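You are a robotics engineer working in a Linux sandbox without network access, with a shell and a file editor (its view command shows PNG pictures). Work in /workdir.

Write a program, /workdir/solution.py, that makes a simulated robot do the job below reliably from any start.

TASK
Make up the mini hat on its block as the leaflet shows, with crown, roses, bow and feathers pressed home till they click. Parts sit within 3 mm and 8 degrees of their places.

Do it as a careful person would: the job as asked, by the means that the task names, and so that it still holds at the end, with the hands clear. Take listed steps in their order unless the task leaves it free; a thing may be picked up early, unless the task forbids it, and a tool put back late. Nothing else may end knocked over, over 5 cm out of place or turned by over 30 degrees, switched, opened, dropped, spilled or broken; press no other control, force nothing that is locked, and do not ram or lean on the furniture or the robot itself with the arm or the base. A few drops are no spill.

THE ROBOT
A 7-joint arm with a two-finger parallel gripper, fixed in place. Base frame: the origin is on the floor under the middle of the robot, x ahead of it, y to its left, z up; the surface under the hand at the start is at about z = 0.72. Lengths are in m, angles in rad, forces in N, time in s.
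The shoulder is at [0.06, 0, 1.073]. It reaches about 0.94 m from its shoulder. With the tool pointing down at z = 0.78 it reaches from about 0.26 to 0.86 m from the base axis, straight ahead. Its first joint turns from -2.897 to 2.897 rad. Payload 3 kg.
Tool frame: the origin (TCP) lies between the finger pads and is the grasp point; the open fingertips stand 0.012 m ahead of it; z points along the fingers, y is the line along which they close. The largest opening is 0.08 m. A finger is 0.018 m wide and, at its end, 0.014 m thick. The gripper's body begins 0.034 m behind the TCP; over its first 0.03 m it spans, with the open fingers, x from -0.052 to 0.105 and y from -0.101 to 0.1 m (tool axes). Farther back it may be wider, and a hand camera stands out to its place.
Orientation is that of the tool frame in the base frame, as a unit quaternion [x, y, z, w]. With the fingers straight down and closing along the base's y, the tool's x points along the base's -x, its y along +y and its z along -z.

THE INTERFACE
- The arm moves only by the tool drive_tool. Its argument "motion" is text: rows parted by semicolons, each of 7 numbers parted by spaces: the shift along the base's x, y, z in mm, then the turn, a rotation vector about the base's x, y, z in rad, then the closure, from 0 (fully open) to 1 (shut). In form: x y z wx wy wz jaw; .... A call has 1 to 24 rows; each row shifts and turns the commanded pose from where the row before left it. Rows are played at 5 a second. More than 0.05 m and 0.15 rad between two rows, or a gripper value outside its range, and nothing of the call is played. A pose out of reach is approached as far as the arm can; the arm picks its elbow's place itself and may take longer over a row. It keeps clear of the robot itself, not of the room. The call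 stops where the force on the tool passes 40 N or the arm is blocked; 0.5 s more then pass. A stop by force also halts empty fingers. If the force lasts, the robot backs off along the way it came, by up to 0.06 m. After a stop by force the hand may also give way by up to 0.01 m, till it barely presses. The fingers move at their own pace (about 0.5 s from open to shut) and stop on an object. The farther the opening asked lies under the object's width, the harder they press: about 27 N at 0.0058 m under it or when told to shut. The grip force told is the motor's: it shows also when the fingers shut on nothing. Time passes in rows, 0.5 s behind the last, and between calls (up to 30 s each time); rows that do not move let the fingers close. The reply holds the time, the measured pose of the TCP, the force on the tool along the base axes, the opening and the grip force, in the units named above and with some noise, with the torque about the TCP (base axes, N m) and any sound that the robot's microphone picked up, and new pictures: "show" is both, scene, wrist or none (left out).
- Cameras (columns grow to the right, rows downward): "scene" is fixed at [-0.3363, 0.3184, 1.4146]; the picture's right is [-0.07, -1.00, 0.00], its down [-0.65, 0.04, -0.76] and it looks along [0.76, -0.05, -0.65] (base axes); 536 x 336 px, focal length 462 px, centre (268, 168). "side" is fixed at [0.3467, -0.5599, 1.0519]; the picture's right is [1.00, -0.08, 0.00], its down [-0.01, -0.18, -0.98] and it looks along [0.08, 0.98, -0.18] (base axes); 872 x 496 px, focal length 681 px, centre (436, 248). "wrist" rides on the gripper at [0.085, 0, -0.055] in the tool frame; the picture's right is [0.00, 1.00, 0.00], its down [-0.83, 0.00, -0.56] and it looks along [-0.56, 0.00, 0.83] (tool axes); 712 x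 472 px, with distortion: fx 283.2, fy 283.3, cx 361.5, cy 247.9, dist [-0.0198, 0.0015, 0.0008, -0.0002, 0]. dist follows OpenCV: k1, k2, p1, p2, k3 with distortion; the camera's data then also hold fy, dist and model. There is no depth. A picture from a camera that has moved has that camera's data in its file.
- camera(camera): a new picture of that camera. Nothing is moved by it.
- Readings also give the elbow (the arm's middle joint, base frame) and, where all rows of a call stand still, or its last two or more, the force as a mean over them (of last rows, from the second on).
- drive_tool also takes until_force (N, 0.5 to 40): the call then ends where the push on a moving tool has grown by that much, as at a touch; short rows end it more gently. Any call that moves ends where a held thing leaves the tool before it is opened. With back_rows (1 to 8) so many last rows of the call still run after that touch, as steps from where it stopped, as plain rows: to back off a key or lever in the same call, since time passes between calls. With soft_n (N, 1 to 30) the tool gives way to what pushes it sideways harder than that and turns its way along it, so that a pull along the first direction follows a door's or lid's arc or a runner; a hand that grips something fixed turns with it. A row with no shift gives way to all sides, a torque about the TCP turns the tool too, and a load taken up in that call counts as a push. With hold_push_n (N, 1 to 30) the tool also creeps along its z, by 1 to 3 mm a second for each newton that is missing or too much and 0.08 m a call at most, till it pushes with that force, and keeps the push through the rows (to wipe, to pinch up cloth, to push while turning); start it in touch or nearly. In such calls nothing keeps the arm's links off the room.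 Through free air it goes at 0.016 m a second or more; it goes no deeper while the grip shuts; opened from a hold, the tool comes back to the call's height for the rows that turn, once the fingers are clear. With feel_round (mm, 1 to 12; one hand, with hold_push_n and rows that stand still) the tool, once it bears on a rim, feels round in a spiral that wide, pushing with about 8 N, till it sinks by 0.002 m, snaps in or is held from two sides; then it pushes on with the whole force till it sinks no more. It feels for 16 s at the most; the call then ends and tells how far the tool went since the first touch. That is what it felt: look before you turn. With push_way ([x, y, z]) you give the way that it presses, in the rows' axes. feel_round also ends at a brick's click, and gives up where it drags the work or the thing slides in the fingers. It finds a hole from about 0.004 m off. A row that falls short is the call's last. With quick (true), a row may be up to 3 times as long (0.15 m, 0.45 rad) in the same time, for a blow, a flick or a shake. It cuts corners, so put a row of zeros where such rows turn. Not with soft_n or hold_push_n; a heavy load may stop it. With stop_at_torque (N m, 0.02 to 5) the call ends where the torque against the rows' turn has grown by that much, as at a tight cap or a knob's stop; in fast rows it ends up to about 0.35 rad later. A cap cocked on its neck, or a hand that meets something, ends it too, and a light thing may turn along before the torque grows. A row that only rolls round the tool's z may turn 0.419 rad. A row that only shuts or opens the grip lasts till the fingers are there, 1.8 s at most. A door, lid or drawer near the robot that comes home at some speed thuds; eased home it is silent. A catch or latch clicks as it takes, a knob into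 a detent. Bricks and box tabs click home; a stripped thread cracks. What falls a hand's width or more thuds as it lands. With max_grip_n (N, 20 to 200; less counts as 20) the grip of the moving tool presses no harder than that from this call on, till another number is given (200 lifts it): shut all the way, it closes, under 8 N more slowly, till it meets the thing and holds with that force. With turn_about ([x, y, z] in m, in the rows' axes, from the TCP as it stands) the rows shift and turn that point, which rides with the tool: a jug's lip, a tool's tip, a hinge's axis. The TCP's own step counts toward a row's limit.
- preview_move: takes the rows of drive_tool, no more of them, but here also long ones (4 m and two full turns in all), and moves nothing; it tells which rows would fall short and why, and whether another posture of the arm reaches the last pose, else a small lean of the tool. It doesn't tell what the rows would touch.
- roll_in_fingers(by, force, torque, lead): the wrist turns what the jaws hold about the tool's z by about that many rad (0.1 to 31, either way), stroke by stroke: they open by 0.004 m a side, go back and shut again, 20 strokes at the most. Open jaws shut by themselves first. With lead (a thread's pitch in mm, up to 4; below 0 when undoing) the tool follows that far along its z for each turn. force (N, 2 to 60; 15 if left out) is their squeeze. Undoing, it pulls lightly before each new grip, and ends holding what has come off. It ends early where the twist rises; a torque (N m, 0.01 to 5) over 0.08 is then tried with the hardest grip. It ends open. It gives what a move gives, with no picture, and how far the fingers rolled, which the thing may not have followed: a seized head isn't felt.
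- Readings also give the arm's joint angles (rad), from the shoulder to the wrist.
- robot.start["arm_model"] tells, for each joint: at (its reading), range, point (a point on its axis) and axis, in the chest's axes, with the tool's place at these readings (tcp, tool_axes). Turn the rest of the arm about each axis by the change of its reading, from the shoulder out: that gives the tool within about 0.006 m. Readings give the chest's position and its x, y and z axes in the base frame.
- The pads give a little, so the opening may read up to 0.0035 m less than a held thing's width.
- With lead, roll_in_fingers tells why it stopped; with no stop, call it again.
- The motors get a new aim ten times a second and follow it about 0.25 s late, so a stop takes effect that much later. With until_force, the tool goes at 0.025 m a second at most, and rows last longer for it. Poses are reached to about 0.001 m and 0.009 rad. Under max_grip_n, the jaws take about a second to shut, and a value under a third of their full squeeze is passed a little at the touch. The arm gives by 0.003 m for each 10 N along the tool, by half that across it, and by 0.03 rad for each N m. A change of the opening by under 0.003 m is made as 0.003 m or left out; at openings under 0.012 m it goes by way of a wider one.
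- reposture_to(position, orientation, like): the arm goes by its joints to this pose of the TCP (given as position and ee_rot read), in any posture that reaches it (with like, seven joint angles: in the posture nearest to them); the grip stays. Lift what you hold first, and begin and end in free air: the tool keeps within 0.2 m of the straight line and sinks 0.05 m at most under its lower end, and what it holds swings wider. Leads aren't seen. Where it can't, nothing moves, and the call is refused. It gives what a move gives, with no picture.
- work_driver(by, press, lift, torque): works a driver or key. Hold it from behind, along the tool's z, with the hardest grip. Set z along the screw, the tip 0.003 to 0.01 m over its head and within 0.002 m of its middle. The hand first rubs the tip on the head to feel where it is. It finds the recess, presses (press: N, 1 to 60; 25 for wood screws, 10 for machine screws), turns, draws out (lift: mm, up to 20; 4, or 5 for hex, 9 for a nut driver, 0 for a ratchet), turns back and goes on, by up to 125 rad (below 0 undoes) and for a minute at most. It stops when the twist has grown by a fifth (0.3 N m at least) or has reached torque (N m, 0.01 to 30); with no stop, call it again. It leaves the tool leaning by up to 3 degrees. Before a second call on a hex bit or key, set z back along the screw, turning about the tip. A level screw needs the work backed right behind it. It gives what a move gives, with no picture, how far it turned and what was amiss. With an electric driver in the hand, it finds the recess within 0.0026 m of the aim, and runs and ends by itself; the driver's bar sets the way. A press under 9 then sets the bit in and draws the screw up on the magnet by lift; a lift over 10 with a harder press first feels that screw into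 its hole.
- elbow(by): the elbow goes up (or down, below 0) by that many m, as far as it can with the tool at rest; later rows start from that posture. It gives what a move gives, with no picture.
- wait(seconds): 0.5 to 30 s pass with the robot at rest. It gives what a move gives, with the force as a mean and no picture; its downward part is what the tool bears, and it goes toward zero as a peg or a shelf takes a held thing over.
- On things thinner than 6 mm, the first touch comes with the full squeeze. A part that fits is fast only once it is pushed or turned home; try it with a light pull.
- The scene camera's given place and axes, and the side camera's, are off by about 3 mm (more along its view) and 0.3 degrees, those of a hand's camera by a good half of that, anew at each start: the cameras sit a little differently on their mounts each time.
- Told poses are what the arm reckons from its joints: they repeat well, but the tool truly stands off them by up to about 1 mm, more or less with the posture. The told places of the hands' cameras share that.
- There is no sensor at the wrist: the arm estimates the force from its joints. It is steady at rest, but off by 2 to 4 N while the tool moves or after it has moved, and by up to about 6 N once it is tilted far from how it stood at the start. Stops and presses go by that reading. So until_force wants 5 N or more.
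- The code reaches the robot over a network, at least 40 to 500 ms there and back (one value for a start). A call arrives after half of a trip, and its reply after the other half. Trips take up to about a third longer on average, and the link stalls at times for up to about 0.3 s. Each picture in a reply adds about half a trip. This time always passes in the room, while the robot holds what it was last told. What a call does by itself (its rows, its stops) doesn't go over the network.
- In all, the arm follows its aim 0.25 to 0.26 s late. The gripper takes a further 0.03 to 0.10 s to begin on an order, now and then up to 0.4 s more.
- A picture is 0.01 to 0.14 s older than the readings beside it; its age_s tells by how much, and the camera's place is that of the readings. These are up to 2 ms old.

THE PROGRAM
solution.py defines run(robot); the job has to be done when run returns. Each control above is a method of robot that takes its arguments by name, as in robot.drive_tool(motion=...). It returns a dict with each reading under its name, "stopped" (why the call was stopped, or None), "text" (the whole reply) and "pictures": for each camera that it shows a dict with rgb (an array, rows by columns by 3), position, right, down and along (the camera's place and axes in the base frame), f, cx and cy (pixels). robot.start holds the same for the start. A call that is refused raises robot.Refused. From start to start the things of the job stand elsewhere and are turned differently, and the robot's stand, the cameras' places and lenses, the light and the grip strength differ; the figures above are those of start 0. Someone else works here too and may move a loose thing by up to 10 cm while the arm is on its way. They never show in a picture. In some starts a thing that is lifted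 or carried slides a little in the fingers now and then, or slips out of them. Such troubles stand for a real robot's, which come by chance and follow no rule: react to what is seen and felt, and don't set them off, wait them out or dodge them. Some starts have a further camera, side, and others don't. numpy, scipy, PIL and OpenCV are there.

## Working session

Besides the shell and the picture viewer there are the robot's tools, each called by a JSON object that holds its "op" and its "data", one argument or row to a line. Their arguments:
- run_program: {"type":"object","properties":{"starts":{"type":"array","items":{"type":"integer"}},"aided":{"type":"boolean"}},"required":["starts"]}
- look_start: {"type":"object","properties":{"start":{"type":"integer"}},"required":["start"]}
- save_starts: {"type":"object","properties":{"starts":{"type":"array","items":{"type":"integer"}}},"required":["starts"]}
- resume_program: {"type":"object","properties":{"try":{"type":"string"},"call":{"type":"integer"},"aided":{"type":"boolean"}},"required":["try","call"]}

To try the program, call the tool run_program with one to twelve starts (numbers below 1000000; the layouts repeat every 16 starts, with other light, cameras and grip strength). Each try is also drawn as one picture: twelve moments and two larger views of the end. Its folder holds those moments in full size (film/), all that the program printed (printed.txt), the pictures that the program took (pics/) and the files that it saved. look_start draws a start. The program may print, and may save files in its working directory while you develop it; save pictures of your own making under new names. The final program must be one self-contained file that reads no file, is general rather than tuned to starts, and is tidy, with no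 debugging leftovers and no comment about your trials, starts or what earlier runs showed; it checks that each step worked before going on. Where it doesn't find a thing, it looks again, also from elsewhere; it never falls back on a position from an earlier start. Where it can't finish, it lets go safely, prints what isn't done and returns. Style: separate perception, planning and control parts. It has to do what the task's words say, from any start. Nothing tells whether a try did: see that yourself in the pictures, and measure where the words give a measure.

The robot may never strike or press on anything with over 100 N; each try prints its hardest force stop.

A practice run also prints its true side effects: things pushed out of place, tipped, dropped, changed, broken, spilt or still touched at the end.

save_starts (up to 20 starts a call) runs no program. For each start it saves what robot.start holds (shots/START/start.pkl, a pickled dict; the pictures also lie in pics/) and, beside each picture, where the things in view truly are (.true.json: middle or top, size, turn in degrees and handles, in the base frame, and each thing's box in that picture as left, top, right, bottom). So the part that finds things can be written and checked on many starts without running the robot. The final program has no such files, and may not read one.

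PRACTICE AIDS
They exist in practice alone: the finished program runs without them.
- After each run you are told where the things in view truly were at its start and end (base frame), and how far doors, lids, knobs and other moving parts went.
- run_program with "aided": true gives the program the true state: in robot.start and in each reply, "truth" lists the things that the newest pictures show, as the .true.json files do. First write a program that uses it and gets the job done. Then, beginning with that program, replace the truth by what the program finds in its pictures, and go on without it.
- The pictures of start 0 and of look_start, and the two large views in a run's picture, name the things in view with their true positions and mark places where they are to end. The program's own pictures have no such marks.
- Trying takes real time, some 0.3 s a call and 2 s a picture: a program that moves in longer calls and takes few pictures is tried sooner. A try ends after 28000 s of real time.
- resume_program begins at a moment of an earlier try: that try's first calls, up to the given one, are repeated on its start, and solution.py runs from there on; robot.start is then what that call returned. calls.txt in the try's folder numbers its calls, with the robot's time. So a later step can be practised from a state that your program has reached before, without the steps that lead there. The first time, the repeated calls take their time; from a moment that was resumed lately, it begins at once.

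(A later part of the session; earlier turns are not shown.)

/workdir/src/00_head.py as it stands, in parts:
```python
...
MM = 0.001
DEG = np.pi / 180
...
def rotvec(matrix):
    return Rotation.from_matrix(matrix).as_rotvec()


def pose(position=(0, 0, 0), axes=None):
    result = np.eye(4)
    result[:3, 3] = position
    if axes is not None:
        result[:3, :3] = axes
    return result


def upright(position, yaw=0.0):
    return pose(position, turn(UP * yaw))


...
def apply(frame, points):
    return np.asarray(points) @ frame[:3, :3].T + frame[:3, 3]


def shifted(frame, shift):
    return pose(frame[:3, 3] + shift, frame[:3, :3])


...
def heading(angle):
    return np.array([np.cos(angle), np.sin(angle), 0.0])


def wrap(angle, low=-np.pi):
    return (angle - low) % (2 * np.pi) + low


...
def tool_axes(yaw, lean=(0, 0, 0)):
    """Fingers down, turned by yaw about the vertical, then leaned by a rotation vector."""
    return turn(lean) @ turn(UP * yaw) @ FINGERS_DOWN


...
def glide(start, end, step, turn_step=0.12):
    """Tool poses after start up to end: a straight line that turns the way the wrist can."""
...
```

```bash
cd /workdir && cat tmp/st.py && cat tmp/lay.py && cat tmp/m5.py && cat tmp/col.py && nproc && free -g
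```

```text
import sys; sys.path.insert(0,'.')
from geo import *
def stereo(a,b):
    base=b.p-a.p; L=np.linalg.norm(base); ex=base/L
    ez=a.R[:,2]+b.R[:,2]; ez-=ex*(ez@ex); ez/=np.linalg.norm(ez); R=np.array([ex,np.cross(ez,ex),ez])
    f=283.; W,H=860,480; D=160
    u,v=np.meshgrid(np.arange(W)-W/2,np.arange(H)-H/2)
    rays=np.dstack([u/f,v/f,np.ones_like(u)])@R
    ims=[];ok=[]
    for w in (a,b):
        m=np.full(w.rgb.shape[:2],255,np.uint8); m[310:,:285]=0; m[310:,440:]=0; m[455:]=0
        uv=w.project(w.p+rays).astype(np.float32)
        g=cv2.GaussianBlur(w.rgb,(0,0),0.8)
        ims.append(cv2.remap(g,uv[...,0],uv[...,1],cv2.INTER_LINEAR,borderMode=cv2.BORDER_REPLICATE)); ok.append(cv2.erode(cv2.remap(m,uv[...,0],uv[...,1],cv2.INTER_NEAREST),np.ones((9,9)))>0)
    sg=cv2.StereoSGBM_create(0,D,5,P1=8*75,P2=32*75,disp12MaxDiff=1,uniquenessRatio=15,speckleWindowSize=60,speckleRange=1)
    d=sg.compute(*ims)/16.
    g=cv2.cvtColor(ims[0],cv2.COLOR_RGB2GRAY).astype(np.float32)
    tex=cv2.blur(abs(cv2.Sobel(g,-1,1,0))/8,(3,3))
    yy,xx=np.nonzero((d>10)&ok[0]&(tex>2.5)); dd=d[yy,xx]
    k=ok[1][yy,np.clip(xx-dd.round().astype(int),0,W-1)]
    P=a.p+rays[yy,xx]*(f*L/dd)[:,None]
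    return P[k]
if __name__=='__main__':
  import time
  ims=[]
  for s in (0,9,12,14):
    S,_=pickle.load(open(f'runs/007_start{s}/survey.pkl','rb'))
    V=[View(p) for p in S]; t=time.time()
    C=[stereo(a,b) for a,b in zip(V,V[1:]) if np.linalg.norm(a.p-b.p)>.04]
    print(time.time()-t)
    from scipy.spatial import cKDTree
    C=[c[(c[:,2]>.73)&(c[:,2]<1.05)] for c in C]
    T=[cKDTree(c) for c in C]
    P=np.vstack([c[sum((t.query(c,distance_upper_bound=.008)[0]<1) for t in T)>=2] for c in C]); print(len(P))
    c=V[3].p[:2]*1.3
    P=P[np.argsort(P[:,2])]
    im=np.zeros((450,450,3),np.uint8); ij=((P[:,:2]-c)*400+225).astype(int); k=(ij>=0).all(1)&(ij<450).all(1)
    col=cv2.applyColorMap(np.clip((P[:,2]-.72)/.2*255,0,255).astype(np.uint8)[:,None],cv2.COLORMAP_JET)[:,0]
    im[449-ij[k,1],ij[k,0]]=col[k]; ims.append(im)
  sheet(ims,4,'tmp/a.png')
import sys; sys.path.insert(0,'.')
from geo import *
import json,glob
def truth(s):
    th={}
    for f in glob.glob(f'shots/{s}/pics/*.true.json'):
        for t in json.load(open(f))['things']: th[(t['name'],tuple(t['centre']))]=t
    return list(th.values())
if __name__=='__main__':
  ims=[]
  for s in range(16):
    st=pickle.load(open(f'shots/{s}/start.pkl','rb'))
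    sh=np.array(st['chest position'])+st['arm_model']['point'][0]
    T=truth(s)
    print(s,sh.round(3),st['chest axes'][0],{t['name'].split()[-1]:round(float(np.hypot(*(np.array(t['centre'][:2])-sh[:2]))),2) for t in T if 'hat' in t['name'] and 'leaf' not in t['name']})
    c=np.mean([t['centre'] for t in T if t['name'] in('hat block','straw hat brim','hat bow','hat band')],0)
    v=View(st['pictures']['scene']); a=np.arctan2(c[1],c[0]-.06)
    xs=np.arange(-.5,.5,.0025); ys=np.arange(.35,-.35,-.0025)
    P=np.array([c[0],c[1],.72])+xs[None,:,None]*np.array([np.sin(a),-np.cos(a),0])+ys[:,None,None]*np.array([np.cos(a),np.sin(a),0])
    uv=v.project(P).astype(np.float32); im=cv2.remap(v.rgb[...,::-1].copy(),uv[...,0],uv[...,1],cv2.INTER_LINEAR)
    r=np.hypot(P[...,0]-sh[0],P[...,1]-sh[1]); im[abs(r-.79)<.0015]=(0,0,255); im[abs(r-.3)<.0015]=(0,255,255)
    cv2.putText(im,str(s),(5,25),0,1,(0,255,0),2); ims.append(im)
  sheet(ims,4,'tmp/a.png')
import sys; sys.path.insert(0,'.')
from geo import *
np.set_printoptions(precision=2,suppress=True,linewidth=160)
cal=pickle.load(open('tmp/brim6.pkl','rb'))[:6]
S=pickle.load(open('runs/006_start6/close.pkl','rb'))
idx=[0,1,2,3,4,8,12,16,20,24]
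V=[View(S[i][1],cal) for i in idx]; G=[S[i][4] for i in idx]
def segs(x,g):
    # corners: A tip inner, B tip outer, C shoulder outer, D back outer, E back inner ; x = (xB,yB,zB,xC,yC,zC,xD,yD,zD)
    out=[]
    for s in (-1,1):
        B,C,D=[np.array([p[0],s*(g/2+p[1]),p[2]]) for p in x.reshape(3,3)]
        A=B-[0,s*0.006,0]; E=D-[0,s*0.005,0]
        ctr=(B+D)/2-[0,s*.004,0]
        for P,Q in ((A,B),(B,C),(C,D),(D,E)):
            out.append((P+(Q-P)*np.linspace(.18,.82,10)[:,None],ctr))
    return out
x=np.array([9,8,12, 9,8,-6, -9,8,-6])/1000.
for L in (8,5,3,2):
    obs=[]
    for v,g in zip(V,G):
        for P,c in segs(x,g):
            uv=v.project(v.pt+P@v.Rt.T); t=uv[-1]-uv[0]; n=np.array([t[1],-t[0]])/np.linalg.norm(t)
            if n@(uv.mean(0)-v.project(v.pt+v.Rt@c))<0: n=-n
            n=np.tile(n,(len(uv),1)); d,s=edges(v,uv,n,L,1); obs.append((uv+n*d[:,None],n))
    x0=x.copy()
    def res(y):
        r=[];k=0
        for v,g in zip(V,G):
            for P,c in segs(y,g):
                e,n=obs[k];k+=1; r.append(np.sum((v.project(v.pt+P@v.Rt.T)-e)*n,1))
        return np.concatenate(r+[(y-x0)*100])
    s=least_squares(res,x,x_scale=.001,loss='cauchy',f_scale=L/6); x=s.x
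    print(x*1000,np.median(abs(s.fun)))
print(s.fun[:-9].reshape(len(V),8,10).mean(2))
sheet([draw(V[i],[V[i].project(V[i].pt+P@V[i].Rt.T) for P,c in segs(x,G[i])],k=3) for i in (0,2)],1,'tmp/a.png')
import sys; sys.path.insert(0,'.'); sys.path.insert(0,'tmp')
from geo import *
import json,glob,collections,os
from lay import truth
np.set_printoptions(precision=2,suppress=True,linewidth=160)
D=collections.defaultdict(list)
for s in sorted(map(int,os.listdir('shots'))):
    st=pickle.load(open(f'shots/{s}/start.pkl','rb')); v=View(st['pictures']['wrist']); T=truth(s)
    im=cv2.GaussianBlur(v.im,(0,0),.7)+4
    def samp(P):
        if ((P-v.p)@v.R[:,2]).min()<.05: return None
        uv=v.project(P).round().astype(int); k=(uv[:,0]>5)&(uv[:,0]<705)&(uv[:,1]>5)&((uv[:,1]<305)|((abs(uv[:,0]-361)<85)&(uv[:,1]<440)))
        if k.mean()<.8: return None
        return im[uv[k,1],uv[k,0]]
    o={}
    for t in T:
        c=np.array(t['centre']); n=t['name']; y=np.radians(t['yaw']); ex=np.array([np.cos(y),np.sin(y),0]); ey=np.cross([0,0,1],ex)
        if n=='hat block': o['block']=samp(ring(.045,.748,c)); o['table']=samp(ring(.085,.72,c))
        if n=='straw hat brim': o['brim']=samp(ring(.036,.7235,c))
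        if n=='straw hat crown': o['crown']=samp(ring(.014,.765,c))
        if n=='hat band': o['band']=samp(ring(.0275,.731,c))
        if n=='pearl hatpin': o['pearl']=samp(ring(.002,.728,c+.0175*np.array([ex[1],-ex[0],0])))
        if n=='hat bow':
            o['bow']=samp(ring(.002,.774,c))
            for nm,dx,dy in (('red',0,-.06),('pink',-.06,0),('yellow',-.06,-.06)): o[nm]=samp(ring(.008,.777,c+ex*dx+ey*dy))
            o['wood']=samp(ring(.02,.764,c-ex*.03+ey*.06)); o['brass']=samp(ring(.001,.769,c+ey*.12))
    if o.get('table') is None: continue
    ch=lambda x: np.c_[np.log(x[:,0]/x[:,1]),np.log(x[:,2]/x[:,1]),np.log(x[:,1])]
    w=np.median(ch(o['table']),0); D['_table'].append(w)
    f=np.median(ch(np.vstack([im[405:425,150:185].reshape(-1,3),im[405:425,540:575].reshape(-1,3)])),0); D['_finger'].append(f-w)
    for k,x in o.items():
        if x is not None: D[k].append(np.median(ch(x),0)-w)
for k,x in D.items():
    x=np.array(x); print(k,len(x),'med',np.median(x,0),'lo',np.percentile(x,5,axis=0),'hi',np.percentile(x,95,axis=0))
2
               total        used        free      shared  buff/cache   available
Mem:               3           0           3           0           0           3
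Swap:              0           0           0
```

View /workdir/start0/pics/000_wrist.png

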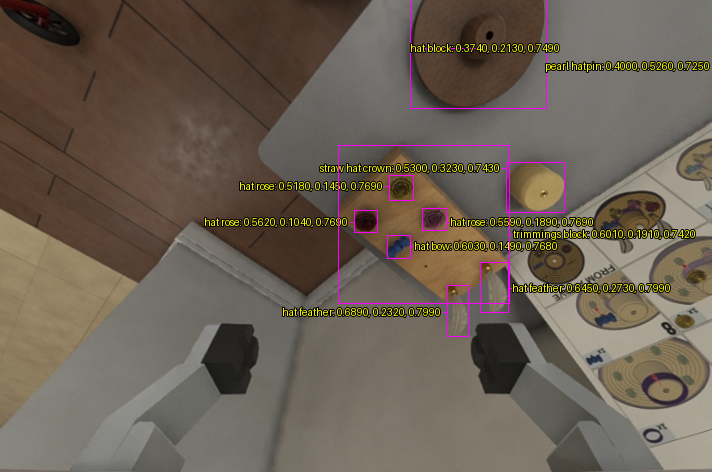

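View /workdir/start0/pics/000_side.png

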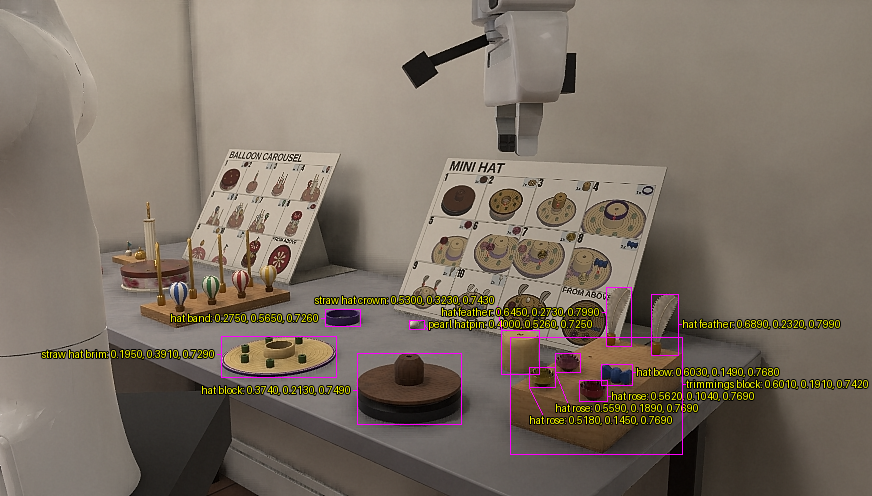

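```bash
cd /workdir && python3 -c "
import pickle,json
S,st=pickle.load(open('runs/007_start0/survey.pkl','rb'))
print(st if not isinstance(st,dict) else st.keys())
"; cat shots/0/pics/*wrist*.true.json | head -c 2500; ls shots/0/pics; python3 -c "import cv2,scipy,numpy;print(cv2.__version__,scipy.__version__,numpy.__version__)"
```

```text
[{'name': 'hat block', 'centre': [0.374, 0.213, 0.749], 'size': [0.124, 0.124, 0.058], 'yaw': -43.0, 'tilt': 0, 'foot_top_z': [0.72, 0.778]}, {'name': 'straw hat brim', 'centre': [0.195, 0.391, 0.729], 'size': [0.16, 0.16, 0.018], 'yaw': -80.0, 'tilt': 0, 'foot_top_z': [0.72, 0.738]}, {'name': 'hat band', 'centre': [0.275, 0.565, 0.726], 'size': [0.058, 0.058, 0.013], 'yaw': 63.0, 'tilt': 0, 'foot_top_z': [0.72, 0.733]}, {'name': 'pearl hatpin', 'centre': [0.4, 0.526, 0.725], 'size': [0.015, 0.015, 0.055], 'yaw': -23.0, 'tilt': 82, 'foot_top_z': [0.712, 0.738]}, {'name': 'straw hat crown', 'centre': [0.53, 0.323, 0.743], 'size': [0.051, 0.051, 0.046], 'yaw': -170.0, 'tilt': 0, 'foot_top_z': [0.72, 0.766]}, {'name': 'hat feather', 'centre': [0.645, 0.273, 0.799], 'size': [0.033, 0.012, 0.089], 'yaw': -43.0, 'tilt': 0, 'foot_top_z': [0.755, 0.844]}, {'name': 'hat rose', 'centre': [0.562, 0.104, 0.769], 'size': [0.027, 0.027, 0.028], 'yaw': -43.0, 'tilt': 0, 'foot_top_z': [0.755, 0.783]}, {'name': 'hat rose', 'centre': [0.559, 0.189, 0.769], 'size': [0.027, 0.027, 0.028], 'yaw': -43.0, 'tilt': 0, 'foot_top_z': [0.755, 0.783]}, {'name': 'hat rose', 'centre': [0.518, 0.145, 0.769], 'size': [0.027, 0.027, 0.028], 'yaw': -43.0, 'tilt': 0, 'foot_top_z': [0.755, 0.783]}, {'name': 'hat bow', 'centre': [0.603, 0.149, 0.768], 'size': [0.033, 0.012, 0.026], 'yaw': -43.0, 'tilt': 0, 'foot_top_z': [0.755, 0.781]}, {'name': 'hat feather', 'centre':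 [0.689, 0.232, 0.799], 'size': [0.033, 0.012, 0.089], 'yaw': -43.0, 'tilt': 0, 'foot_top_z': [0.755, 0.844]}, {'name': 'trimmings block', 'centre': [0.601, 0.191, 0.742], 'size': [0.11, 0.23, 0.044], 'yaw': -43.0, 'tilt': 0, 'foot_top_z': [0.72, 0.764]}]
{"time_s": 0.0, "things": [{"name": "hat block", "centre": [0.374, 0.213, 0.749], "size": [0.124, 0.124, 0.058], "yaw": -43.0, "tilt": 0, "foot_top_z": [0.72, 0.778], "box": [410, -7, 546, 108]}, {"name": "straw hat brim", "centre": [0.195, 0.391, 0.729], "size": [0.16, 0.16, 0.018], "yaw": -80.0, "tilt": 0, "foot_top_z": [0.72, 0.738]}, {"name": "hat band", "centre": [0.275, 0.565, 0.726], "size": [0.058, 0.058, 0.013], "yaw": 63.0, "tilt": 0, "foot_top_z": [0.72, 0.733]}, {"name": "pearl hatpin", "centre": [0.4, 0.526, 0.725], "size": [0.015, 0.015, 0.055], "yaw": -23.0, "tilt": 82, "foot_top_z": [0.712, 0.738], "box": [724, 57, 736, 74]}, {"name": "straw hat crown", "centre": [0.53, 0.323, 0.743], "size": [0.051, 0.051, 0.046], "yaw": -170.0, "tilt": 0, "foot_top_z": [0.72, 0.766], "box": [506, 162, 564, 212]}, {"name": "hat feather", "centre": [0.645, 0.273, 0.799], "size": [0.033, 0.012, 0.089], "yaw": -43.0, "tilt": 0, "foot_top_z": [0.755, 0.844], "box": [480, 262, 508, 312]}, {"name": "hat rose", "centre": [0.562, 0.104, 0.769], "size": [0.027, 0.027, 0.028], "yaw": -43.0, "tilt": 0, "foot_top_z": [0.755, 0.783], "box": [354, 210, 377, 232]}, {"name": "hat rose", "centre": [0.559, 0.189, 0.769], "size": [0.027, 0.027, 0.028], "yaw": -43.0, "tilt": 0, "foot_top_z": [0.755, 0.783], "box": [422, 208, 446, 230]}, {"name": "hat rose", "centre": [0.518, 0.145, 0.769], "size": [0.027, 0.027, 0.028], "yaw": -43.0, "tilt": 0, "foot_top_z": [0.755, 0.783], "box": [389, 175, 413, 200]}, {"name": "hat bow", "centre": [0.603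, 0.149, 0.768], "size": [0.033, 0.012, 0.026], "yaw": -43.0, "tilt": 0, "foot_top_z": [0.755, 0.781], "box": [387, 235, 410, 258]}, {"name": "hat feather", "centre": [0.689, 0.232, 0.799], "size": [0.033, 0.012, 0.089], "yaw": -43.0, "tilt": 0, "foot_top_z": [0.755, 0.844], "box": [447, 285, 468, 336]}, {"name": "trimmings block", "centre": [0.601, 0.191, 0.742], "size": [0.11, 0.23, 0.044], "yaw": -43.0, "tilt": 0, "foot_top_z": [0.72, 0.764], "box": [338, 145, 509, 303]}]}000_scene.json
000_scene.png
000_scene.true.json
000_side.json
000_side.png
000_side.true.json
000_wrist.json
000_wrist.png
000_wrist.true.json
4.12.0 1.16.1 2.3.5
```

```bash
cd /workdir && cat > src/t_dev.py <<'EOF'
import pickle
class Dev:
    def __init__(s, robot):
        s.r=robot; s.last=robot.start; s.aim=s.tool; s.jaw=0.0 if robot.start['finger_gap']>.078 else (1.0 if robot.start['finger_force']>5 else 1-robot.start['finger_gap']/.08); s.log=open('log.txt','w'); s.S=[]
    @property
    def tool(s): return pose(s.last['position'],Rotation.from_quat(s.last['ee_rot']).as_matrix())
    def say(s,*a): print(*a,file=s.log,flush=True)
    def rows(s,poses,tag='',**k):
        out=[];a=s.aim
        for p in poses:
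            out.append(' '.join('%.5f'%v for v in [*(p[:3,3]-a[:3,3])*1000,*rotvec(p[:3,:3]@a[:3,:3].T),s.jaw])); a=p
        s.aim=a
        while out:
            s.last=s.r.drive_tool(motion=';'.join(out[:24]),**k); out=out[24:]
            if s.last['stopped']: break
        if s.last['stopped'] or 'hold_push_n' in k or 'soft_n' in k: s.aim=s.tool
        r=s.last
        ex={k:v for k,v in r.items() if k not in('t','position','ee_rot','ft_force','ft_torque','finger_gap','finger_force','joint angles','elbow','chest position','chest axes','stopped','text','pictures','truth')}
        s.say(tag,'t',r['t'],'p',r['position'],'F',r['ft_force'],'T',r['ft_torque'],'gap',r['finger_gap'],r['finger_force'],r['stopped'] or '',ex or '')
        return r
    def go(s,T,step=.045,tag='',hold=0,**k): return s.rows(glide(s.aim,T,step)+[T]*hold,tag,**k)
    def by(s,d,step=.045,tag='',**k): return s.go(shifted(s.aim,np.array(d,float)),step,tag,**k)
    def grip(s,w,tag='grip',**k): s.jaw=float(np.clip(1-w/.08,0,1)); return s.rows([s.aim]*2,tag,**k)
    def pic(s,name,truth=False):
        r=s.r.camera(camera='wrist'); s.S.append((name,r['pictures']['wrist'],s.last['position'],s.last['ee_rot'],s.last['finger_gap'],r.get('truth')))
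        pickle.dump(s.S,open('close.pkl','wb'))
    def truth(s,*names):
        T=s.r.camera(camera='scene').get('truth',[])+s.r.camera(camera='wrist').get('truth',[])
        T=list({(t['name'],tuple(t['centre'])):t for t in T}.values())
        for t in T:
            if any(n in t['name'] for n in names): s.say('   truth',t['name'],t['centre'],t['yaw'],t['tilt'])
        return T
    def over(s,T,z=.9,tag='over'):
        s.by([0,0,max(0,z-s.aim[2,3])],tag='up'); U=T.copy(); U[2,3]=z; s.go(U,tag=tag)
EOF
cat > src/t_phys1.py <<'EOF'
def run(robot):
    d=Dev(robot)
    B=np.array([.457,-.017,.72])
    d.grip(.06)
    y0=140*DEG
    T=pose([.4836,.3386,.737],tool_axes(y0)); d.over(T); d.go(T,.02,'at',hold=1); d.grip(0); d.by([0,0,.1],.02); d.pic('brim_held')
    T=pose([B[0],B[1],.737+.075],tool_axes(y0-150*DEG)); d.over(T,.86); d.go(T,.02,hold=1); d.pic('brim_hover')
    d.by([0,0,-.03],.005,'down',until_force=8); d.pic('brim_mid')
    d.by([0,0,-.025],.003,'down',until_force=8); d.pic('brim_on'); d.truth('brim','hat block')
    d.grip(.06); d.by([0,0,.1],.03); d.pic('brim_done'); d.truth('brim','hat block')
    d.grip(.07)
    T=pose([.629,.115,.752],tool_axes(0)); d.over(T,.87); d.go(T,.02,'at',hold=1); d.grip(0); d.by([0,0,.1],.02); d.pic('crown_held'); d.truth('crown')
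    T=pose([B[0],B[1],.752+.065],tool_axes(0)); d.over(T,.87); d.go(T,.02,hold=1); d.pic('crown_hover')
    for i in range(6):
        r=d.by([0,0,-.04],.003,'down',until_force=8); d.pic('crown_down'); d.truth('crown')
        if abs(r['ft_force'][2])>20 or r['position'][2]<.778: break
    d.say(r['text'].split('truth')[0][:1500])
    d.grip(.07); d.by([0,0,.1],.03); d.pic('crown_done'); d.truth('crown','brim')
EOF
cat src/00_head.py src/t_dev.py src/t_phys1.py > solution.py
```

```text
(no output)
```

{"op": "run_program", "data": {
  "starts": [6],
  "aided": true
}}

```text
start 6: the program ran to its end; ended at 62 s after 64 calls; force stops 0; side effects: none; picture: runs/009_start6/film.png
truly, at the start (base frame, m): hat block middle [0.457, -0.017, 0.749], turned 89.0 degrees; straw hat brim middle [0.483, 0.339, 0.729], turned 60.0 degrees; hat band middle [0.658, 0.221, 0.726], turned -73.0 degrees; pearl hatpin middle [0.673, 0.005, 0.725], turned 5.0 degrees; straw hat crown middle [0.629, 0.115, 0.743], turned -92.0 degrees; hat feather middle [0.672, -0.139, 0.799], turned -78.0 degrees; hat rose middle [0.507, -0.228, 0.769], turned -78.0 degrees; hat rose middle [0.554, -0.157, 0.769], turned -78.0 degrees; hat rose middle [0.495, -0.169, 0.769], turned -78.0 degrees; hat bow middle [0.566, -0.215, 0.768], turned -78.0 degrees; hat feather middle [0.685, -0.198, 0.799], turned -78.0 degrees; mini hat leaflet middle [0.843, 0.04, 0.853], turned -91.0 degrees; trimmings block middle [0.589, -0.18, 0.742], turned -78.0 degrees
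truly, at the end (base frame, m): hat block middle [0.457, -0.017, 0.749], turned 89.0 degrees; straw hat brim middle [0.457, -0.018, 0.757], turned -90.0 degrees; hat band middle [0.658, 0.221, 0.726], turned -73.0 degrees; pearl hatpin middle [0.673, 0.005, 0.725], turned 5.0 degrees; straw hat crown middle [0.457, -0.018, 0.775], turned -92.0 degrees; hat feather middle [0.672, -0.139, 0.799], turned -78.0 degrees; hat rose middle [0.507, -0.228, 0.769], turned -78.0 degrees; hat rose middle [0.554, -0.157, 0.769], turned -78.0 degrees; hat rose middle [0.495, -0.169, 0.769], turned -78.0 degrees; hat bow middle [0.566, -0.215, 0.768], turned -78.0 degrees; hat feather middle [0.685, -0.198, 0.799], turned -78.0 degrees; trimmings block middle [0.589, -0.18, 0.742], turned -78.0 degrees; mini hat leaflet middle [0.843, 0.04, 0.853], turned -91.0 degrees
```

```bash
cd /workdir && cat runs/009_start6/log.txt | cut -c1-330
```

```text
grip t 1.2 p [0.5336, 0.0867, 0.9779] F [-0.1, -0.1, 0.0] T [-0.01, 0.01, 0.0] gap 0.06 0.2  {'mean force': [-0.07, -0.04, -0.02], "joints allow a turn about the tool's z of": [1.92, -3.84]}
up t 2.2 p [0.5336, 0.0867, 0.9779] F [-0.1, -0.1, 0.0] T [-0.01, -0.01, 0.02] gap 0.06 0.0  {'mean force': [-0.11, -0.05, -0.01], "joints allow a turn about the tool's z of": [1.92, -3.84]}
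over t 7.1 p [0.4832, 0.3391, 0.9005] F [-0.3, -0.4, -0.6] T [-0.09, -0.14, 0.03] gap 0.06 0.0  {"joints allow a turn about the tool's z of": [3.84, -2.443]}
at t 9.9 p [0.4829, 0.3389, 0.7374] F [-1.5, -0.3, -0.8] T [-0.04, -0.1, 0.15] gap 0.06 0.0  {"joints allow a turn about the tool's z of": [4.538, -2.618]}
grip t 11.7 p [0.4829, 0.3389, 0.7373] F [-1.5, -0.1, -1.2] T [-0.05, -0.09, 0.13] gap 0.0428 29.2  {'mean force': [-1.49, -0.09, -1.06], "joints allow a turn about the tool's z of": [4.538, -2.618]}
 t 13.3 p [0.4831, 0.3389, 0.8376] F [-1.6, 1.2, -2.1] T [-0.3, -0.06, -0.05] gap 0.0428 29.6  {"joints allow a turn about the tool's z of": [4.538, -2.618]}
up t 14.4 p [0.4834, 0.3385, 0.8604] F [-2.2, 0.8, -1.6] T [-0.16, -0.23, 0.07] gap 0.0428 28.9  {"joints allow a turn about the tool's z of": [4.538, -2.618]}
over t 19.5 p [0.4569, -0.0176, 0.8604] F [-1.2, 2.3, -1.3] T [-0.3, 0.04, 0.06] gap 0.0428 28.8  {"joints allow a turn about the tool's z of": [1.92, -3.665]}
 t 21.0 p [0.4568, -0.0173, 0.813] F [-0.3, 0.3, 0.5] T [-0.12, -0.01, 0.09] gap 0.0428 29.1  {"joints allow a turn about the tool's z of": [2.793, -4.538]}
down t 23.3 p [0.4571, -0.0175, 0.7827] F [0.0, 0.4, 0.5] T [-0.09, 0.05, 0.18] gap 0.0428 29.1  {"joints allow a turn about the tool's z of": [2.793, -4.538]}
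down t 25.9 p [0.4572, -0.0178, 0.7653] F [-1.0, -0.4, 1.0] T [-0.13, -0.12, 0.04] gap 0.0428 29.2 stopped in row 8: the force on the tool changed by as much as was asked; the commanded pose now lies on the row's line, as far along as the tool got {"joints allow a turn about the tool's z of": [2.793, -4.712], 'stopped in row 8':
   truth hat block [0.457, -0.017, 0.749] 89.0 0
   truth straw hat brim [0.457, -0.017, 0.757] -90.0 0
grip t 27.9 p [0.4573, -0.0178, 0.7652] F [-0.9, -0.4, 1.5] T [-0.08, -0.07, 0.04] gap 0.0598 0.1  {'mean force': [-0.75, -0.39, 1.53], "joints allow a turn about the tool's z of": [2.793, -4.712]}
 t 29.4 p [0.4566, -0.0177, 0.8647] F [-0.8, 1.1, -0.2] T [-0.16, -0.12, 0.03] gap 0.0598 0.2  {"joints allow a turn about the tool's z of": [1.92, -3.665]}
   truth hat block [0.457, -0.017, 0.749] 89.0 0
   truth straw hat brim [0.457, -0.017, 0.757] -90.0 0
grip t 31.4 p [0.4565, -0.0176, 0.8648] F [-0.4, 1.2, -0.1] T [-0.17, 0.0, 0.02] gap 0.0697 0.0  {'mean force': [-0.38, 1.27, -0.03], "joints allow a turn about the tool's z of": [1.92, -3.665]}
up t 32.3 p [0.4566, -0.0175, 0.8701] F [-1.0, 1.8, -1.6] T [-0.22, 0.01, 0.01] gap 0.0697 0.1  {"joints allow a turn about the tool's z of": [1.92, -3.665]}
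over t 34.1 p [0.629, 0.1158, 0.8695] F [-0.9, 0.0, -0.3] T [-0.22, -0.12, 0.03] gap 0.0697 0.1  {"joints allow a turn about the tool's z of": [2.443, -4.538]}
at t 36.2 p [0.6294, 0.1155, 0.7518] F [0.1, 0.1, 0.1] T [-0.18, -0.01, 0.23] gap 0.0697 0.0  {"joints allow a turn about the tool's z of": [2.443, -4.538]}
grip t 37.5 p [0.6294, 0.1155, 0.7513] F [-0.5, 0.4, -0.2] T [-0.25, -0.04, 0.09] gap 0.0504 29.8  {'mean force': [-0.04, 0.24, -0.07], "joints allow a turn about the tool's z of": [2.443, -4.538]}
 t 39.1 p [0.629, 0.1155, 0.852] F [-1.7, 1.0, -2.2] T [-0.17, -0.06, -0.04] gap 0.0504 29.3  {"joints allow a turn about the tool's z of": [2.443, -4.538]}
   truth straw hat crown [0.629, 0.116, 0.844] -92.0 0
up t 40.8 p [0.6291, 0.1153, 0.8694] F [0.3, 0.9, -2.0] T [-0.21, 0.08, 0.04] gap 0.0504 29.1  {"joints allow a turn about the tool's z of": [2.443, -4.538]}
over t 42.6 p [0.456, -0.0168, 0.8696] F [0.2, 1.8, 0.2] T [-0.09, 0.07, 0.08] gap 0.0504 28.9  {"joints allow a turn about the tool's z of": [2.094, -3.491]}
 t 44.1 p [0.4564, -0.0164, 0.8167] F [-1.4, 0.4, 1.1] T [-0.07, -0.18, 0.23] gap 0.0504 28.9  {"joints allow a turn about the tool's z of": [2.967, -4.363]}
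down t 47.8 p [0.4573, -0.0166, 0.7834] F [-1.6, 0.3, -0.1] T [-0.13, -0.16, 0.13] gap 0.0504 28.7 stopped in row 14: the force on the tool changed by as much as was asked; the commanded pose now lies on the row's line, as far along as the tool got {"joints allow a turn about the tool's z of": [2.967, -4.538], 'heard': 'snap', '
   truth straw hat crown [0.457, -0.016, 0.775] -92.0 0
   truth straw hat crown [0.457, -0.016, 0.776] -92.0 0
down t 49.7 p [0.4574, -0.0166, 0.7831] F [-0.7, -0.4, 0.5] T [-0.03, -0.07, 0.07] gap 0.0504 29.1 stopped in row 2: the force on the tool changed by as much as was asked; the commanded pose now lies on the row's line, as far along as the tool got {"joints allow a turn about the tool's z of": [2.967, -4.538], 'stopped in row 2':
   truth straw hat crown [0.458, -0.016, 0.775] -92.0 0
down t 51.6 p [0.4574, -0.0165, 0.7831] F [-0.4, -0.1, 0.8] T [0.07, -0.04, 0.01] gap 0.0504 28.9 stopped in row 3: the force on the tool changed by as much as was asked; the commanded pose now lies on the row's line, as far along as the tool got {"joints allow a turn about the tool's z of": [2.967, -4.538], 'stopped in row 3': 
   truth straw hat crown [0.458, -0.016, 0.775] -92.0 0
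down t 53.5 p [0.4574, -0.0164, 0.783] F [-1.0, -0.9, 2.0] T [0.28, -0.06, -0.03] gap 0.0504 29.7 stopped in row 2: the force on the tool changed by as much as was asked; the commanded pose now lies on the row's line, as far along as the tool got {"joints allow a turn about the tool's z of": [2.967, -4.538], 'stopped in row 2': 
   truth straw hat crown [0.458, -0.016, 0.775] -92.0 0
down t 55.5 p [0.4574, -0.0164, 0.783] F [-0.8, -0.8, 0.5] T [0.11, 0.04, 0.07] gap 0.0504 29.0 stopped in row 3: the force on the tool changed by as much as was asked; the commanded pose now lies on the row's line, as far along as the tool got {"joints allow a turn about the tool's z of": [2.967, -4.538], 'stopped in row 3': "t
   truth straw hat crown [0.458, -0.016, 0.775] -92.0 0
down t 57.6 p [0.4574, -0.0163, 0.783] F [-0.8, -0.7, 2.1] T [0.17, -0.03, 0.13] gap 0.0504 29.5 stopped in row 3: the force on the tool changed by as much as was asked; the commanded pose now lies on the row's line, as far along as the tool got {"joints allow a turn about the tool's z of": [2.967, -4.538], 'stopped in row 3': "
   truth straw hat crown [0.458, -0.016, 0.775] -92.0 0
t: 57.6
position: [0.4574, -0.0163, 0.783]
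ee_rot: [0.001, 1.0, -0.002, 0.001]
ft_force: [-0.8, -0.7, 2.1]
ft_torque: [0.17, -0.03, 0.13]
finger_gap: 0.0504
finger_force: 29.5
joint angles: [0.052, 0.274, -0.07, 2.702, 0.091, 0.164, -0.105]
elbow: [0.2249, 0.0029, 1.3549]
joints allow a turn about the tool's z of: [2.967, -4.538]
chest position: [-0.0001, 0.0, 1.073]
chest axes: [[1.0, 0.0, 0.0], [0.0, 1.0, 0.0], [0.0, 0.0, 1.0]]
stopped in row 3: the force on the tool changed by as much as was asked; the commanded pose now lies on the row's line, as far along as the tool got
grip t 59.6 p [0.4572, -0.0165, 0.7827] F [-1.6, 0.2, 0.4] T [-0.08, -0.11, 0.08] gap 0.0704 0.1  {'mean force': [-1.35, 0.34, 0.88], "joints allow a turn about the tool's z of": [2.967, -4.538]}
 t 61.1 p [0.4566, -0.0163, 0.883] F [-1.1, 1.4, -3.1] T [-0.33, -0.14, 0.02] gap 0.0704 0.0  {"joints allow a turn about the tool's z of": [2.094, -3.665]}
   truth straw hat brim [0.457, -0.018, 0.757] -90.0 0
   truth straw hat crown [0.457, -0.018, 0.775] -92.0 0
```

```bash
cd /workdir && python3 - <<'EOF'
import re
s=open('src/t_dev.py').read()
s=s.replace("ex={k:v for k,v in r.items() if k not in(","ex={k:v for k,v in r.items() if not k.startswith(('joints allow','stopped in','mean')) and k not in(")
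s=s.replace("r['stopped'] or ''","(r['stopped'] or '')[:150].replace('the force on the tool changed by as much as was asked; the commanded pose now lies on the row\\'s line, as far along as the tool got','UF')")
open('src/t_dev.py','w').write(s)
EOF
cat > src/t_phys2.py <<'EOF'
def run(robot):
    d=Dev(robot)
    B=np.array([.457,-.0177,.72])
    d.grip(.075)
    T=pose([.658,.221,.735],tool_axes(0.4)); d.over(T,.87); d.go(T,.02,'at',hold=1); d.grip(0); d.by([0,0,.1],.02); d.pic('band_held'); d.truth('band')
    T=pose([B[0],B[1],.735+.083],tool_axes(0)); d.over(T,.87); d.go(T,.02,hold=1); d.pic('band_hover')
    r=d.by([0,0,-.055],.003,'down',until_force=8); d.pic('band_down'); d.truth('band')
    d.grip(.064); d.by([0,0,.1],.03); d.pic('band_done'); d.truth('band','brim')
    TB=upright([.5893,-.1803,.764],-78*DEG)
    for name,loc,ang,off in (('red',(30,-90),105,0),('pink',(-30,-30),155,.0015),('yellow',(-30,-90),205,.003)):
        d.grip(.036)
        p=apply(TB,[loc[0]*MM,loc[1]*MM,.013]); T=pose(p,tool_axes(-33*DEG)); d.over(T,.88); d.go(T,.02,'at',hold=1); d.grip(0); d.by([0,0,.015],.003); d.by([0,0,.08],.03); d.pic(name+'_held'); d.truth('rose')
        p=B+heading(ang*DEG)*.052; p[2]=.7623+.013+.009+.003; p[0]+=off
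        T=pose(p,tool_axes(wrap((ang+15)*DEG,-1.9)if ang<150 else (ang-180+15)*DEG)); d.over(T,.88); d.go(T,.02,'hover',hold=1); d.pic(name+'_hover')
        for k in range(2):
            r=d.by([0,0,-.016],.002,'down',until_force=6); d.pic(name+'_down')
        d.truth('rose','brim')
        if r['position'][2]>.7623+.013+.004:
            r=d.rows([d.aim]*3,'feel',hold_push_n=15,feel_round=4); d.say(r['text'].split('truth')[0][-600:]); d.pic(name+'_feel');d.truth('rose','brim')
        else:
            r=d.by([0,0,-.012],.002,'press',until_force=20); d.truth('rose','brim')
        d.grip(.032); d.by([0,0,.1],.03); d.pic(name+'_done'); d.truth('rose','brim')
EOF
cat src/00_head.py src/t_dev.py src/t_phys2.py > solution.py
```

```text
(no output)
```

{"op": "resume_program", "data": {
  "try": "runs/009_start6",
  "call": 64,
  "aided": true
}}

```text
start 6: the program ran to its end; ended at 177 s after 107 calls; force stops 2, the hardest at 40 N; side effects: none; picture: runs/010_start6/film.png
truly, at the start (base frame, m): hat block middle [0.457, -0.017, 0.749], turned 89.0 degrees; straw hat brim middle [0.483, 0.339, 0.729], turned 60.0 degrees; hat band middle [0.658, 0.221, 0.726], turned -73.0 degrees; pearl hatpin middle [0.673, 0.005, 0.725], turned 5.0 degrees; straw hat crown middle [0.629, 0.115, 0.743], turned -92.0 degrees; hat feather middle [0.672, -0.139, 0.799], turned -78.0 degrees; hat rose middle [0.507, -0.228, 0.769], turned -78.0 degrees; hat rose middle [0.554, -0.157, 0.769], turned -78.0 degrees; hat rose middle [0.495, -0.169, 0.769], turned -78.0 degrees; hat bow middle [0.566, -0.215, 0.768], turned -78.0 degrees; hat feather middle [0.685, -0.198, 0.799], turned -78.0 degrees; mini hat leaflet middle [0.843, 0.04,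 0.853], turned -91.0 degrees; trimmings block middle [0.589, -0.18, 0.742], turned -78.0 degrees
truly, at the end (base frame, m): hat block middle [0.457, -0.017, 0.749], turned 89.0 degrees; straw hat brim middle [0.458, -0.017, 0.757], turned -90.0 degrees; hat band middle [0.458, -0.017, 0.759], turned -96.0 degrees; pearl hatpin middle [0.673, 0.005, 0.725], turned 5.0 degrees; straw hat crown middle [0.458, -0.017, 0.775], turned -92.0 degrees; hat feather middle [0.673, -0.139, 0.799], turned -78.0 degrees; hat rose middle [0.445, 0.033, 0.767], turned 75.0 degrees; hat rose middle [0.411, 0.005, 0.767], turned -55.0 degrees; hat rose middle [0.411, -0.039, 0.767], turned -4.0 degrees; hat bow middle [0.566, -0.215, 0.768], turned -78.0 degrees; hat feather middle [0.685, -0.198, 0.799], turned -78.0 degrees; trimmings block middle [0.59, -0.179, 0.742], turned -78.0 degrees; mini hat leaflet middle [0.843, 0.04, 0.853], turned -91.0 degrees
```

```bash
cd /workdir && cat runs/010_start6/log.txt | grep -v '^up\|^over' | grep -v 'rose \[0.[45][059].*-0.[12]' | cut -c1-300
```

```text
grip t 63.2 p [0.4568, -0.0162, 0.8827] F [-1.1, 1.3, -2.9] T [-0.32, -0.13, 0.03] gap 0.0754 0.1  
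at t 68.6 p [0.6574, 0.2211, 0.7349] F [-1.5, 0.3, 0.6] T [-0.04, -0.2, 0.11] gap 0.0754 0.2  
grip t 70.3 p [0.6574, 0.221, 0.735] F [-1.7, 0.3, 0.6] T [-0.04, -0.21, 0.11] gap 0.0573 28.7  
 t 72.0 p [0.6577, 0.2205, 0.8347] F [-2.8, 0.8, -1.9] T [-0.19, -0.17, -0.03] gap 0.0573 28.9  
   truth hat band [0.657, 0.221, 0.828] -73.0 0
 t 77.2 p [0.4569, -0.0178, 0.8182] F [-1.0, 0.3, -0.7] T [-0.14, 0.02, 0.23] gap 0.0573 29.1  
down t 82.3 p [0.4571, -0.0181, 0.7667] F [-1.9, 1.2, -2.1] T [-0.23, -0.19, 0.07] gap 0.0573 29.2 stopped in row 19: UF 
   truth hat band [0.457, -0.018, 0.759] -96.0 0
grip t 84.3 p [0.4572, -0.0181, 0.7662] F [-2.2, 0.4, -2.5] T [-0.15, -0.11, 0.12] gap 0.0642 0.1  
 t 85.8 p [0.4565, -0.0178, 0.8662] F [0.7, 0.8, -2.9] T [-0.13, 0.02, 0.01] gap 0.0642 0.2  
   truth straw hat brim [0.457, -0.018, 0.757] -90.0 0
   truth hat band [0.457, -0.018, 0.759] -96.0 0
grip t 87.8 p [0.4567, -0.0177, 0.8658] F [0.5, 0.7, -3.0] T [-0.1, 0.02, 0.01] gap 0.0361 0.0  
at t 93.4 p [0.5069, -0.2266, 0.7764] F [-0.2, 1.2, 1.7] T [-0.24, 0.02, 0.08] gap 0.0361 0.0 stopped in row 7: the force on the tool passed its limit at 40 N (the readings are from after the stop); the commanded pose is now the measured one {'stops so far': '1, the hardest at 40 N'}
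grip t 94.6 p [0.5072, -0.2269, 0.7767] F [0.6, 0.6, 2.2] T [-0.26, -0.01, 0.22] gap 0.0255 29.4  {'stops so far': '1, the hardest at 40 N'}
 t 97.2 p [0.5068, -0.2277, 0.7915] F [-0.3, 1.3, -1.5] T [-0.18, 0.09, -0.17] gap 0.0255 29.3  {'stops so far': '1, the hardest at 40 N'}
 t 98.5 p [0.5067, -0.2282, 0.8717] F [-0.4, 1.5, -1.8] T [-0.29, -0.03, 0.12] gap 0.0255 29.2  {'stops so far': '1, the hardest at 40 N'}
hover t 107.4 p [0.4432, 0.032, 0.7883] F [0.1, 0.0, -2.0] T [-0.02, 0.04, 0.21] gap 0.0255 28.7  {'stops so far': '1, the hardest at 40 N'}
down t 110.2 p [0.4432, 0.0319, 0.775] F [-0.2, 1.1, -0.2] T [-0.23, -0.04, 0.24] gap 0.0255 28.7 stopped in row 9: UF {'heard': 'snap', 'stops so far': '1, the hardest at 40 N'}
down t 111.7 p [0.4431, 0.0319, 0.775] F [0.1, 0.8, 1.3] T [-0.28, 0.08, 0.11] gap 0.0255 29.0 stopped in row 3: UF {'stops so far': '1, the hardest at 40 N'}
   truth straw hat brim [0.457, -0.018, 0.757] -90.0 0
   truth hat rose [0.443, 0.032, 0.767] 75.0 2
press t 114.5 p [0.4437, 0.0319, 0.775] F [-0.4, 0.3, 2.7] T [-0.29, 0.11, 0.14] gap 0.0255 29.5 stopped in row 7: UF {'stops so far': '1, the hardest at 40 N'}
   truth straw hat brim [0.457, -0.018, 0.758] -90.0 1
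   truth hat rose [0.444, 0.032, 0.768] 75.0 1
grip t 116.1 p [0.4421, 0.0315, 0.7738] F [-0.1, -0.5, -1.5] T [-0.03, 0.01, 0.12] gap 0.0315 0.1  {'stops so far': '1, the hardest at 40 N'}
 t 117.6 p [0.442, 0.0317, 0.8742] F [-0.4, 0.2, -1.8] T [-0.23, 0.08, 0.03] gap 0.0315 0.0  {'stops so far': '1, the hardest at 40 N'}
   truth straw hat brim [0.457, -0.018, 0.757] -90.0 0
   truth hat rose [0.444, 0.033, 0.767] 75.0 0
grip t 119.4 p [0.4422, 0.0316, 0.8739] F [-0.2, 0.2, -1.9] T [-0.24, 0.09, 0.03] gap 0.0354 0.0  {'stops so far': '1, the hardest at 40 N'}
at t 127.7 p [0.5531, -0.1567, 0.7765] F [-0.6, 0.1, -0.8] T [-0.1, -0.08, 0.05] gap 0.0354 0.1 stopped in row 7: the force on the tool passed its limit at 40 N (the readings are from after the stop); the commanded pose is now the measured one {'stops so far': '2, the hardest at 40 N'}
grip t 129.0 p [0.5531, -0.1568, 0.7764] F [-0.6, 0.1, -0.8] T [-0.09, -0.08, 0.04] gap 0.0255 29.2  {'stops so far': '2, the hardest at 40 N'}
 t 130.8 p [0.5528, -0.1561, 0.7916] F [-1.1, 2.1, -1.6] T [-0.31, -0.03, -0.02] gap 0.0255 29.2  {'stops so far': '2, the hardest at 40 N'}
 t 132.1 p [0.5524, -0.1568, 0.8722] F [-0.6, 2.2, -1.7] T [-0.34, -0.07, 0.0] gap 0.0255 29.7  {'stops so far': '2, the hardest at 40 N'}
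   truth hat rose [0.444, 0.033, 0.767] 75.0 0
hover t 137.4 p [0.4115, 0.0043, 0.7879] F [-0.5, 0.5, -0.6] T [-0.24, -0.01, 0.11] gap 0.0255 29.3  {'stops so far': '2, the hardest at 40 N'}
down t 139.4 p [0.4119, 0.0044, 0.7829] F [-2.2, 0.6, -0.1] T [-0.14, -0.12, 0.02] gap 0.0255 29.2 stopped in row 5: UF {'stops so far': '2, the hardest at 40 N'}
down t 140.9 p [0.4117, 0.0045, 0.7821] F [-1.9, 0.5, 0.0] T [-0.18, -0.06, 0.03] gap 0.0255 29.1 stopped in row 3: UF {'stops so far': '2, the hardest at 40 N'}
   truth straw hat brim [0.458, -0.018, 0.757] -91.0 0
   truth hat rose [0.445, 0.032, 0.767] 75.0 0
   truth hat rose [0.412, 0.005, 0.774] -56.0 0
feel t 144.2 p [0.4103, 0.0045, 0.7749] F [-2.4, 0.9, -1.6] T [-0.15, -0.11, 0.11] gap 0.0255 28.7 stopped in row 3: it sank and bears again, or is held from two sides; the commanded pose is now the measured one {'the tool went since the first touch': [-0.001, 0.0002, -0.0063], 'heard': 'snap', 'sto
, 0.9, -1.6]
mean force: [-3.25, 1.03, 6.93]
ft_torque: [-0.15, -0.11, 0.11]
finger_gap: 0.0255
finger_force: 28.7
joint angles: [0.066, 0.243, -0.031, 2.834, 0.073, 0.065, 0.136]
elbow: [0.216, 0.008, 1.36]
joints allow a turn about the tool's z of: [2.793, -4.712]
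the tool went since the first touch: [-0.001, 0.0002, -0.0063]
chest position: [-0.0002, 0.0, 1.073]
chest axes: [[1.0, 0.0, 0.0001], [0.0, 1.0, 0.0], [-0.0001, 0.0, 1.0]]
heard: snap
stops so far: 2, the hardest at 40 N
stopped in row 3: it sank and bears again, or is held from two sides; the commanded pose is now the measured one
   truth straw hat brim [0.458, -0.018, 0.757] -91.0 0
   truth hat rose [0.445, 0.033, 0.767] 75.0 0
   truth hat rose [0.411, 0.005, 0.767] -56.0 0
grip t 146.2 p [0.4105, 0.0044, 0.7748] F [-2.7, 0.5, -1.0] T [-0.12, -0.17, 0.09] gap 0.0324 0.0  {'stops so far': '2, the hardest at 40 N'}
 t 147.7 p [0.41, 0.0046, 0.874] F [-1.2, 0.1, -4.1] T [0.09, -0.08, -0.07] gap 0.0324 0.1  {'stops so far': '2, the hardest at 40 N'}
   truth straw hat brim [0.458, -0.018, 0.757] -91.0 0
   truth hat rose [0.445, 0.033, 0.767] 75.0 0
   truth hat rose [0.411, 0.005, 0.767] -56.0 0
grip t 149.7 p [0.4104, 0.0045, 0.8745] F [-1.6, 0.3, -4.0] T [-0.01, -0.13, -0.16] gap 0.0366 0.1  {'stops so far': '2, the hardest at 40 N'}
at t 155.8 p [0.4955, -0.1691, 0.7764] F [-1.3, 1.1, -0.9] T [-0.16, -0.05, 0.09] gap 0.0366 0.1  {'stops so far': '2, the hardest at 40 N'}
grip t 157.0 p [0.4953, -0.1698, 0.7765] F [-1.4, -0.6, -1.1] T [-0.22, 0.02, 0.06] gap 0.0255 29.2  {'stops so far': '2, the hardest at 40 N'}
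 t 158.9 p [0.4953, -0.1697, 0.7918] F [-2.1, 2.3, -2.1] T [-0.25, -0.08, -0.07] gap 0.0255 29.2  {'stops so far': '2, the hardest at 40 N'}
 t 160.1 p [0.4947, -0.169, 0.8714] F [-0.4, 0.5, -2.4] T [-0.21, -0.03, 0.07] gap 0.0255 29.4  {'stops so far': '2, the hardest at 40 N'}
   truth hat rose [0.445, 0.033, 0.767] 75.0 0
   truth hat rose [0.411, 0.005, 0.767] -56.0 0
hover t 166.5 p [0.4126, -0.0395, 0.7878] F [-0.8, 0.4, -0.3] T [-0.25, 0.02, 0.08] gap 0.0255 29.0  {'stops so far': '2, the hardest at 40 N'}
down t 169.4 p [0.4119, -0.0396, 0.7743] F [-1.4, -0.4, 2.3] T [-0.1, -0.04, 0.02] gap 0.0255 28.7 stopped in row 9: UF {'heard': 'snap', 'stops so far': '2, the hardest at 40 N'}
down t 170.8 p [0.4119, -0.0396, 0.7745] F [-2.3, -0.2, 2.5] T [-0.07, -0.08, -0.1] gap 0.0255 28.7 stopped in row 2: UF {'stops so far': '2, the hardest at 40 N'}
   truth straw hat brim [0.458, -0.017, 0.758] -90.0 1
   truth hat rose [0.445, 0.033, 0.768] 75.0 1
   truth hat rose [0.411, 0.005, 0.768] -55.0 1
   truth hat rose [0.411, -0.039, 0.768] -4.0 3
press t 173.3 p [0.4118, -0.0394, 0.7741] F [-1.5, 0.0, 1.8] T [0.0, -0.05, -0.07] gap 0.0255 28.5 stopped in row 5: UF {'stops so far': '2, the hardest at 40 N'}
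   truth straw hat brim [0.458, -0.017, 0.757] -90.0 0
   truth hat rose [0.445, 0.033, 0.768] 75.0 0
   truth hat rose [0.411, 0.005, 0.767] -55.0 0
   truth hat rose [0.411, -0.039, 0.767] -4.0 2
grip t 175.1 p [0.4131, -0.0394, 0.7735] F [-1.3, 0.1, -0.1] T [-0.07, -0.09, 0.13] gap 0.0315 0.1  {'stops so far': '2, the hardest at 40 N'}
 t 176.6 p [0.4126, -0.0402, 0.8734] F [-1.4, 1.9, -2.8] T [-0.2, 0.02, 0.07] gap 0.0315 0.1  {'stops so far': '2, the hardest at 40 N'}
   truth straw hat brim [0.458, -0.017, 0.757] -90.0 0
   truth hat rose [0.445, 0.033, 0.767] 75.0 0
   truth hat rose [0.411, 0.005, 0.767] -55.0 0
   truth hat rose [0.411, -0.039, 0.767] -4.0 0
```

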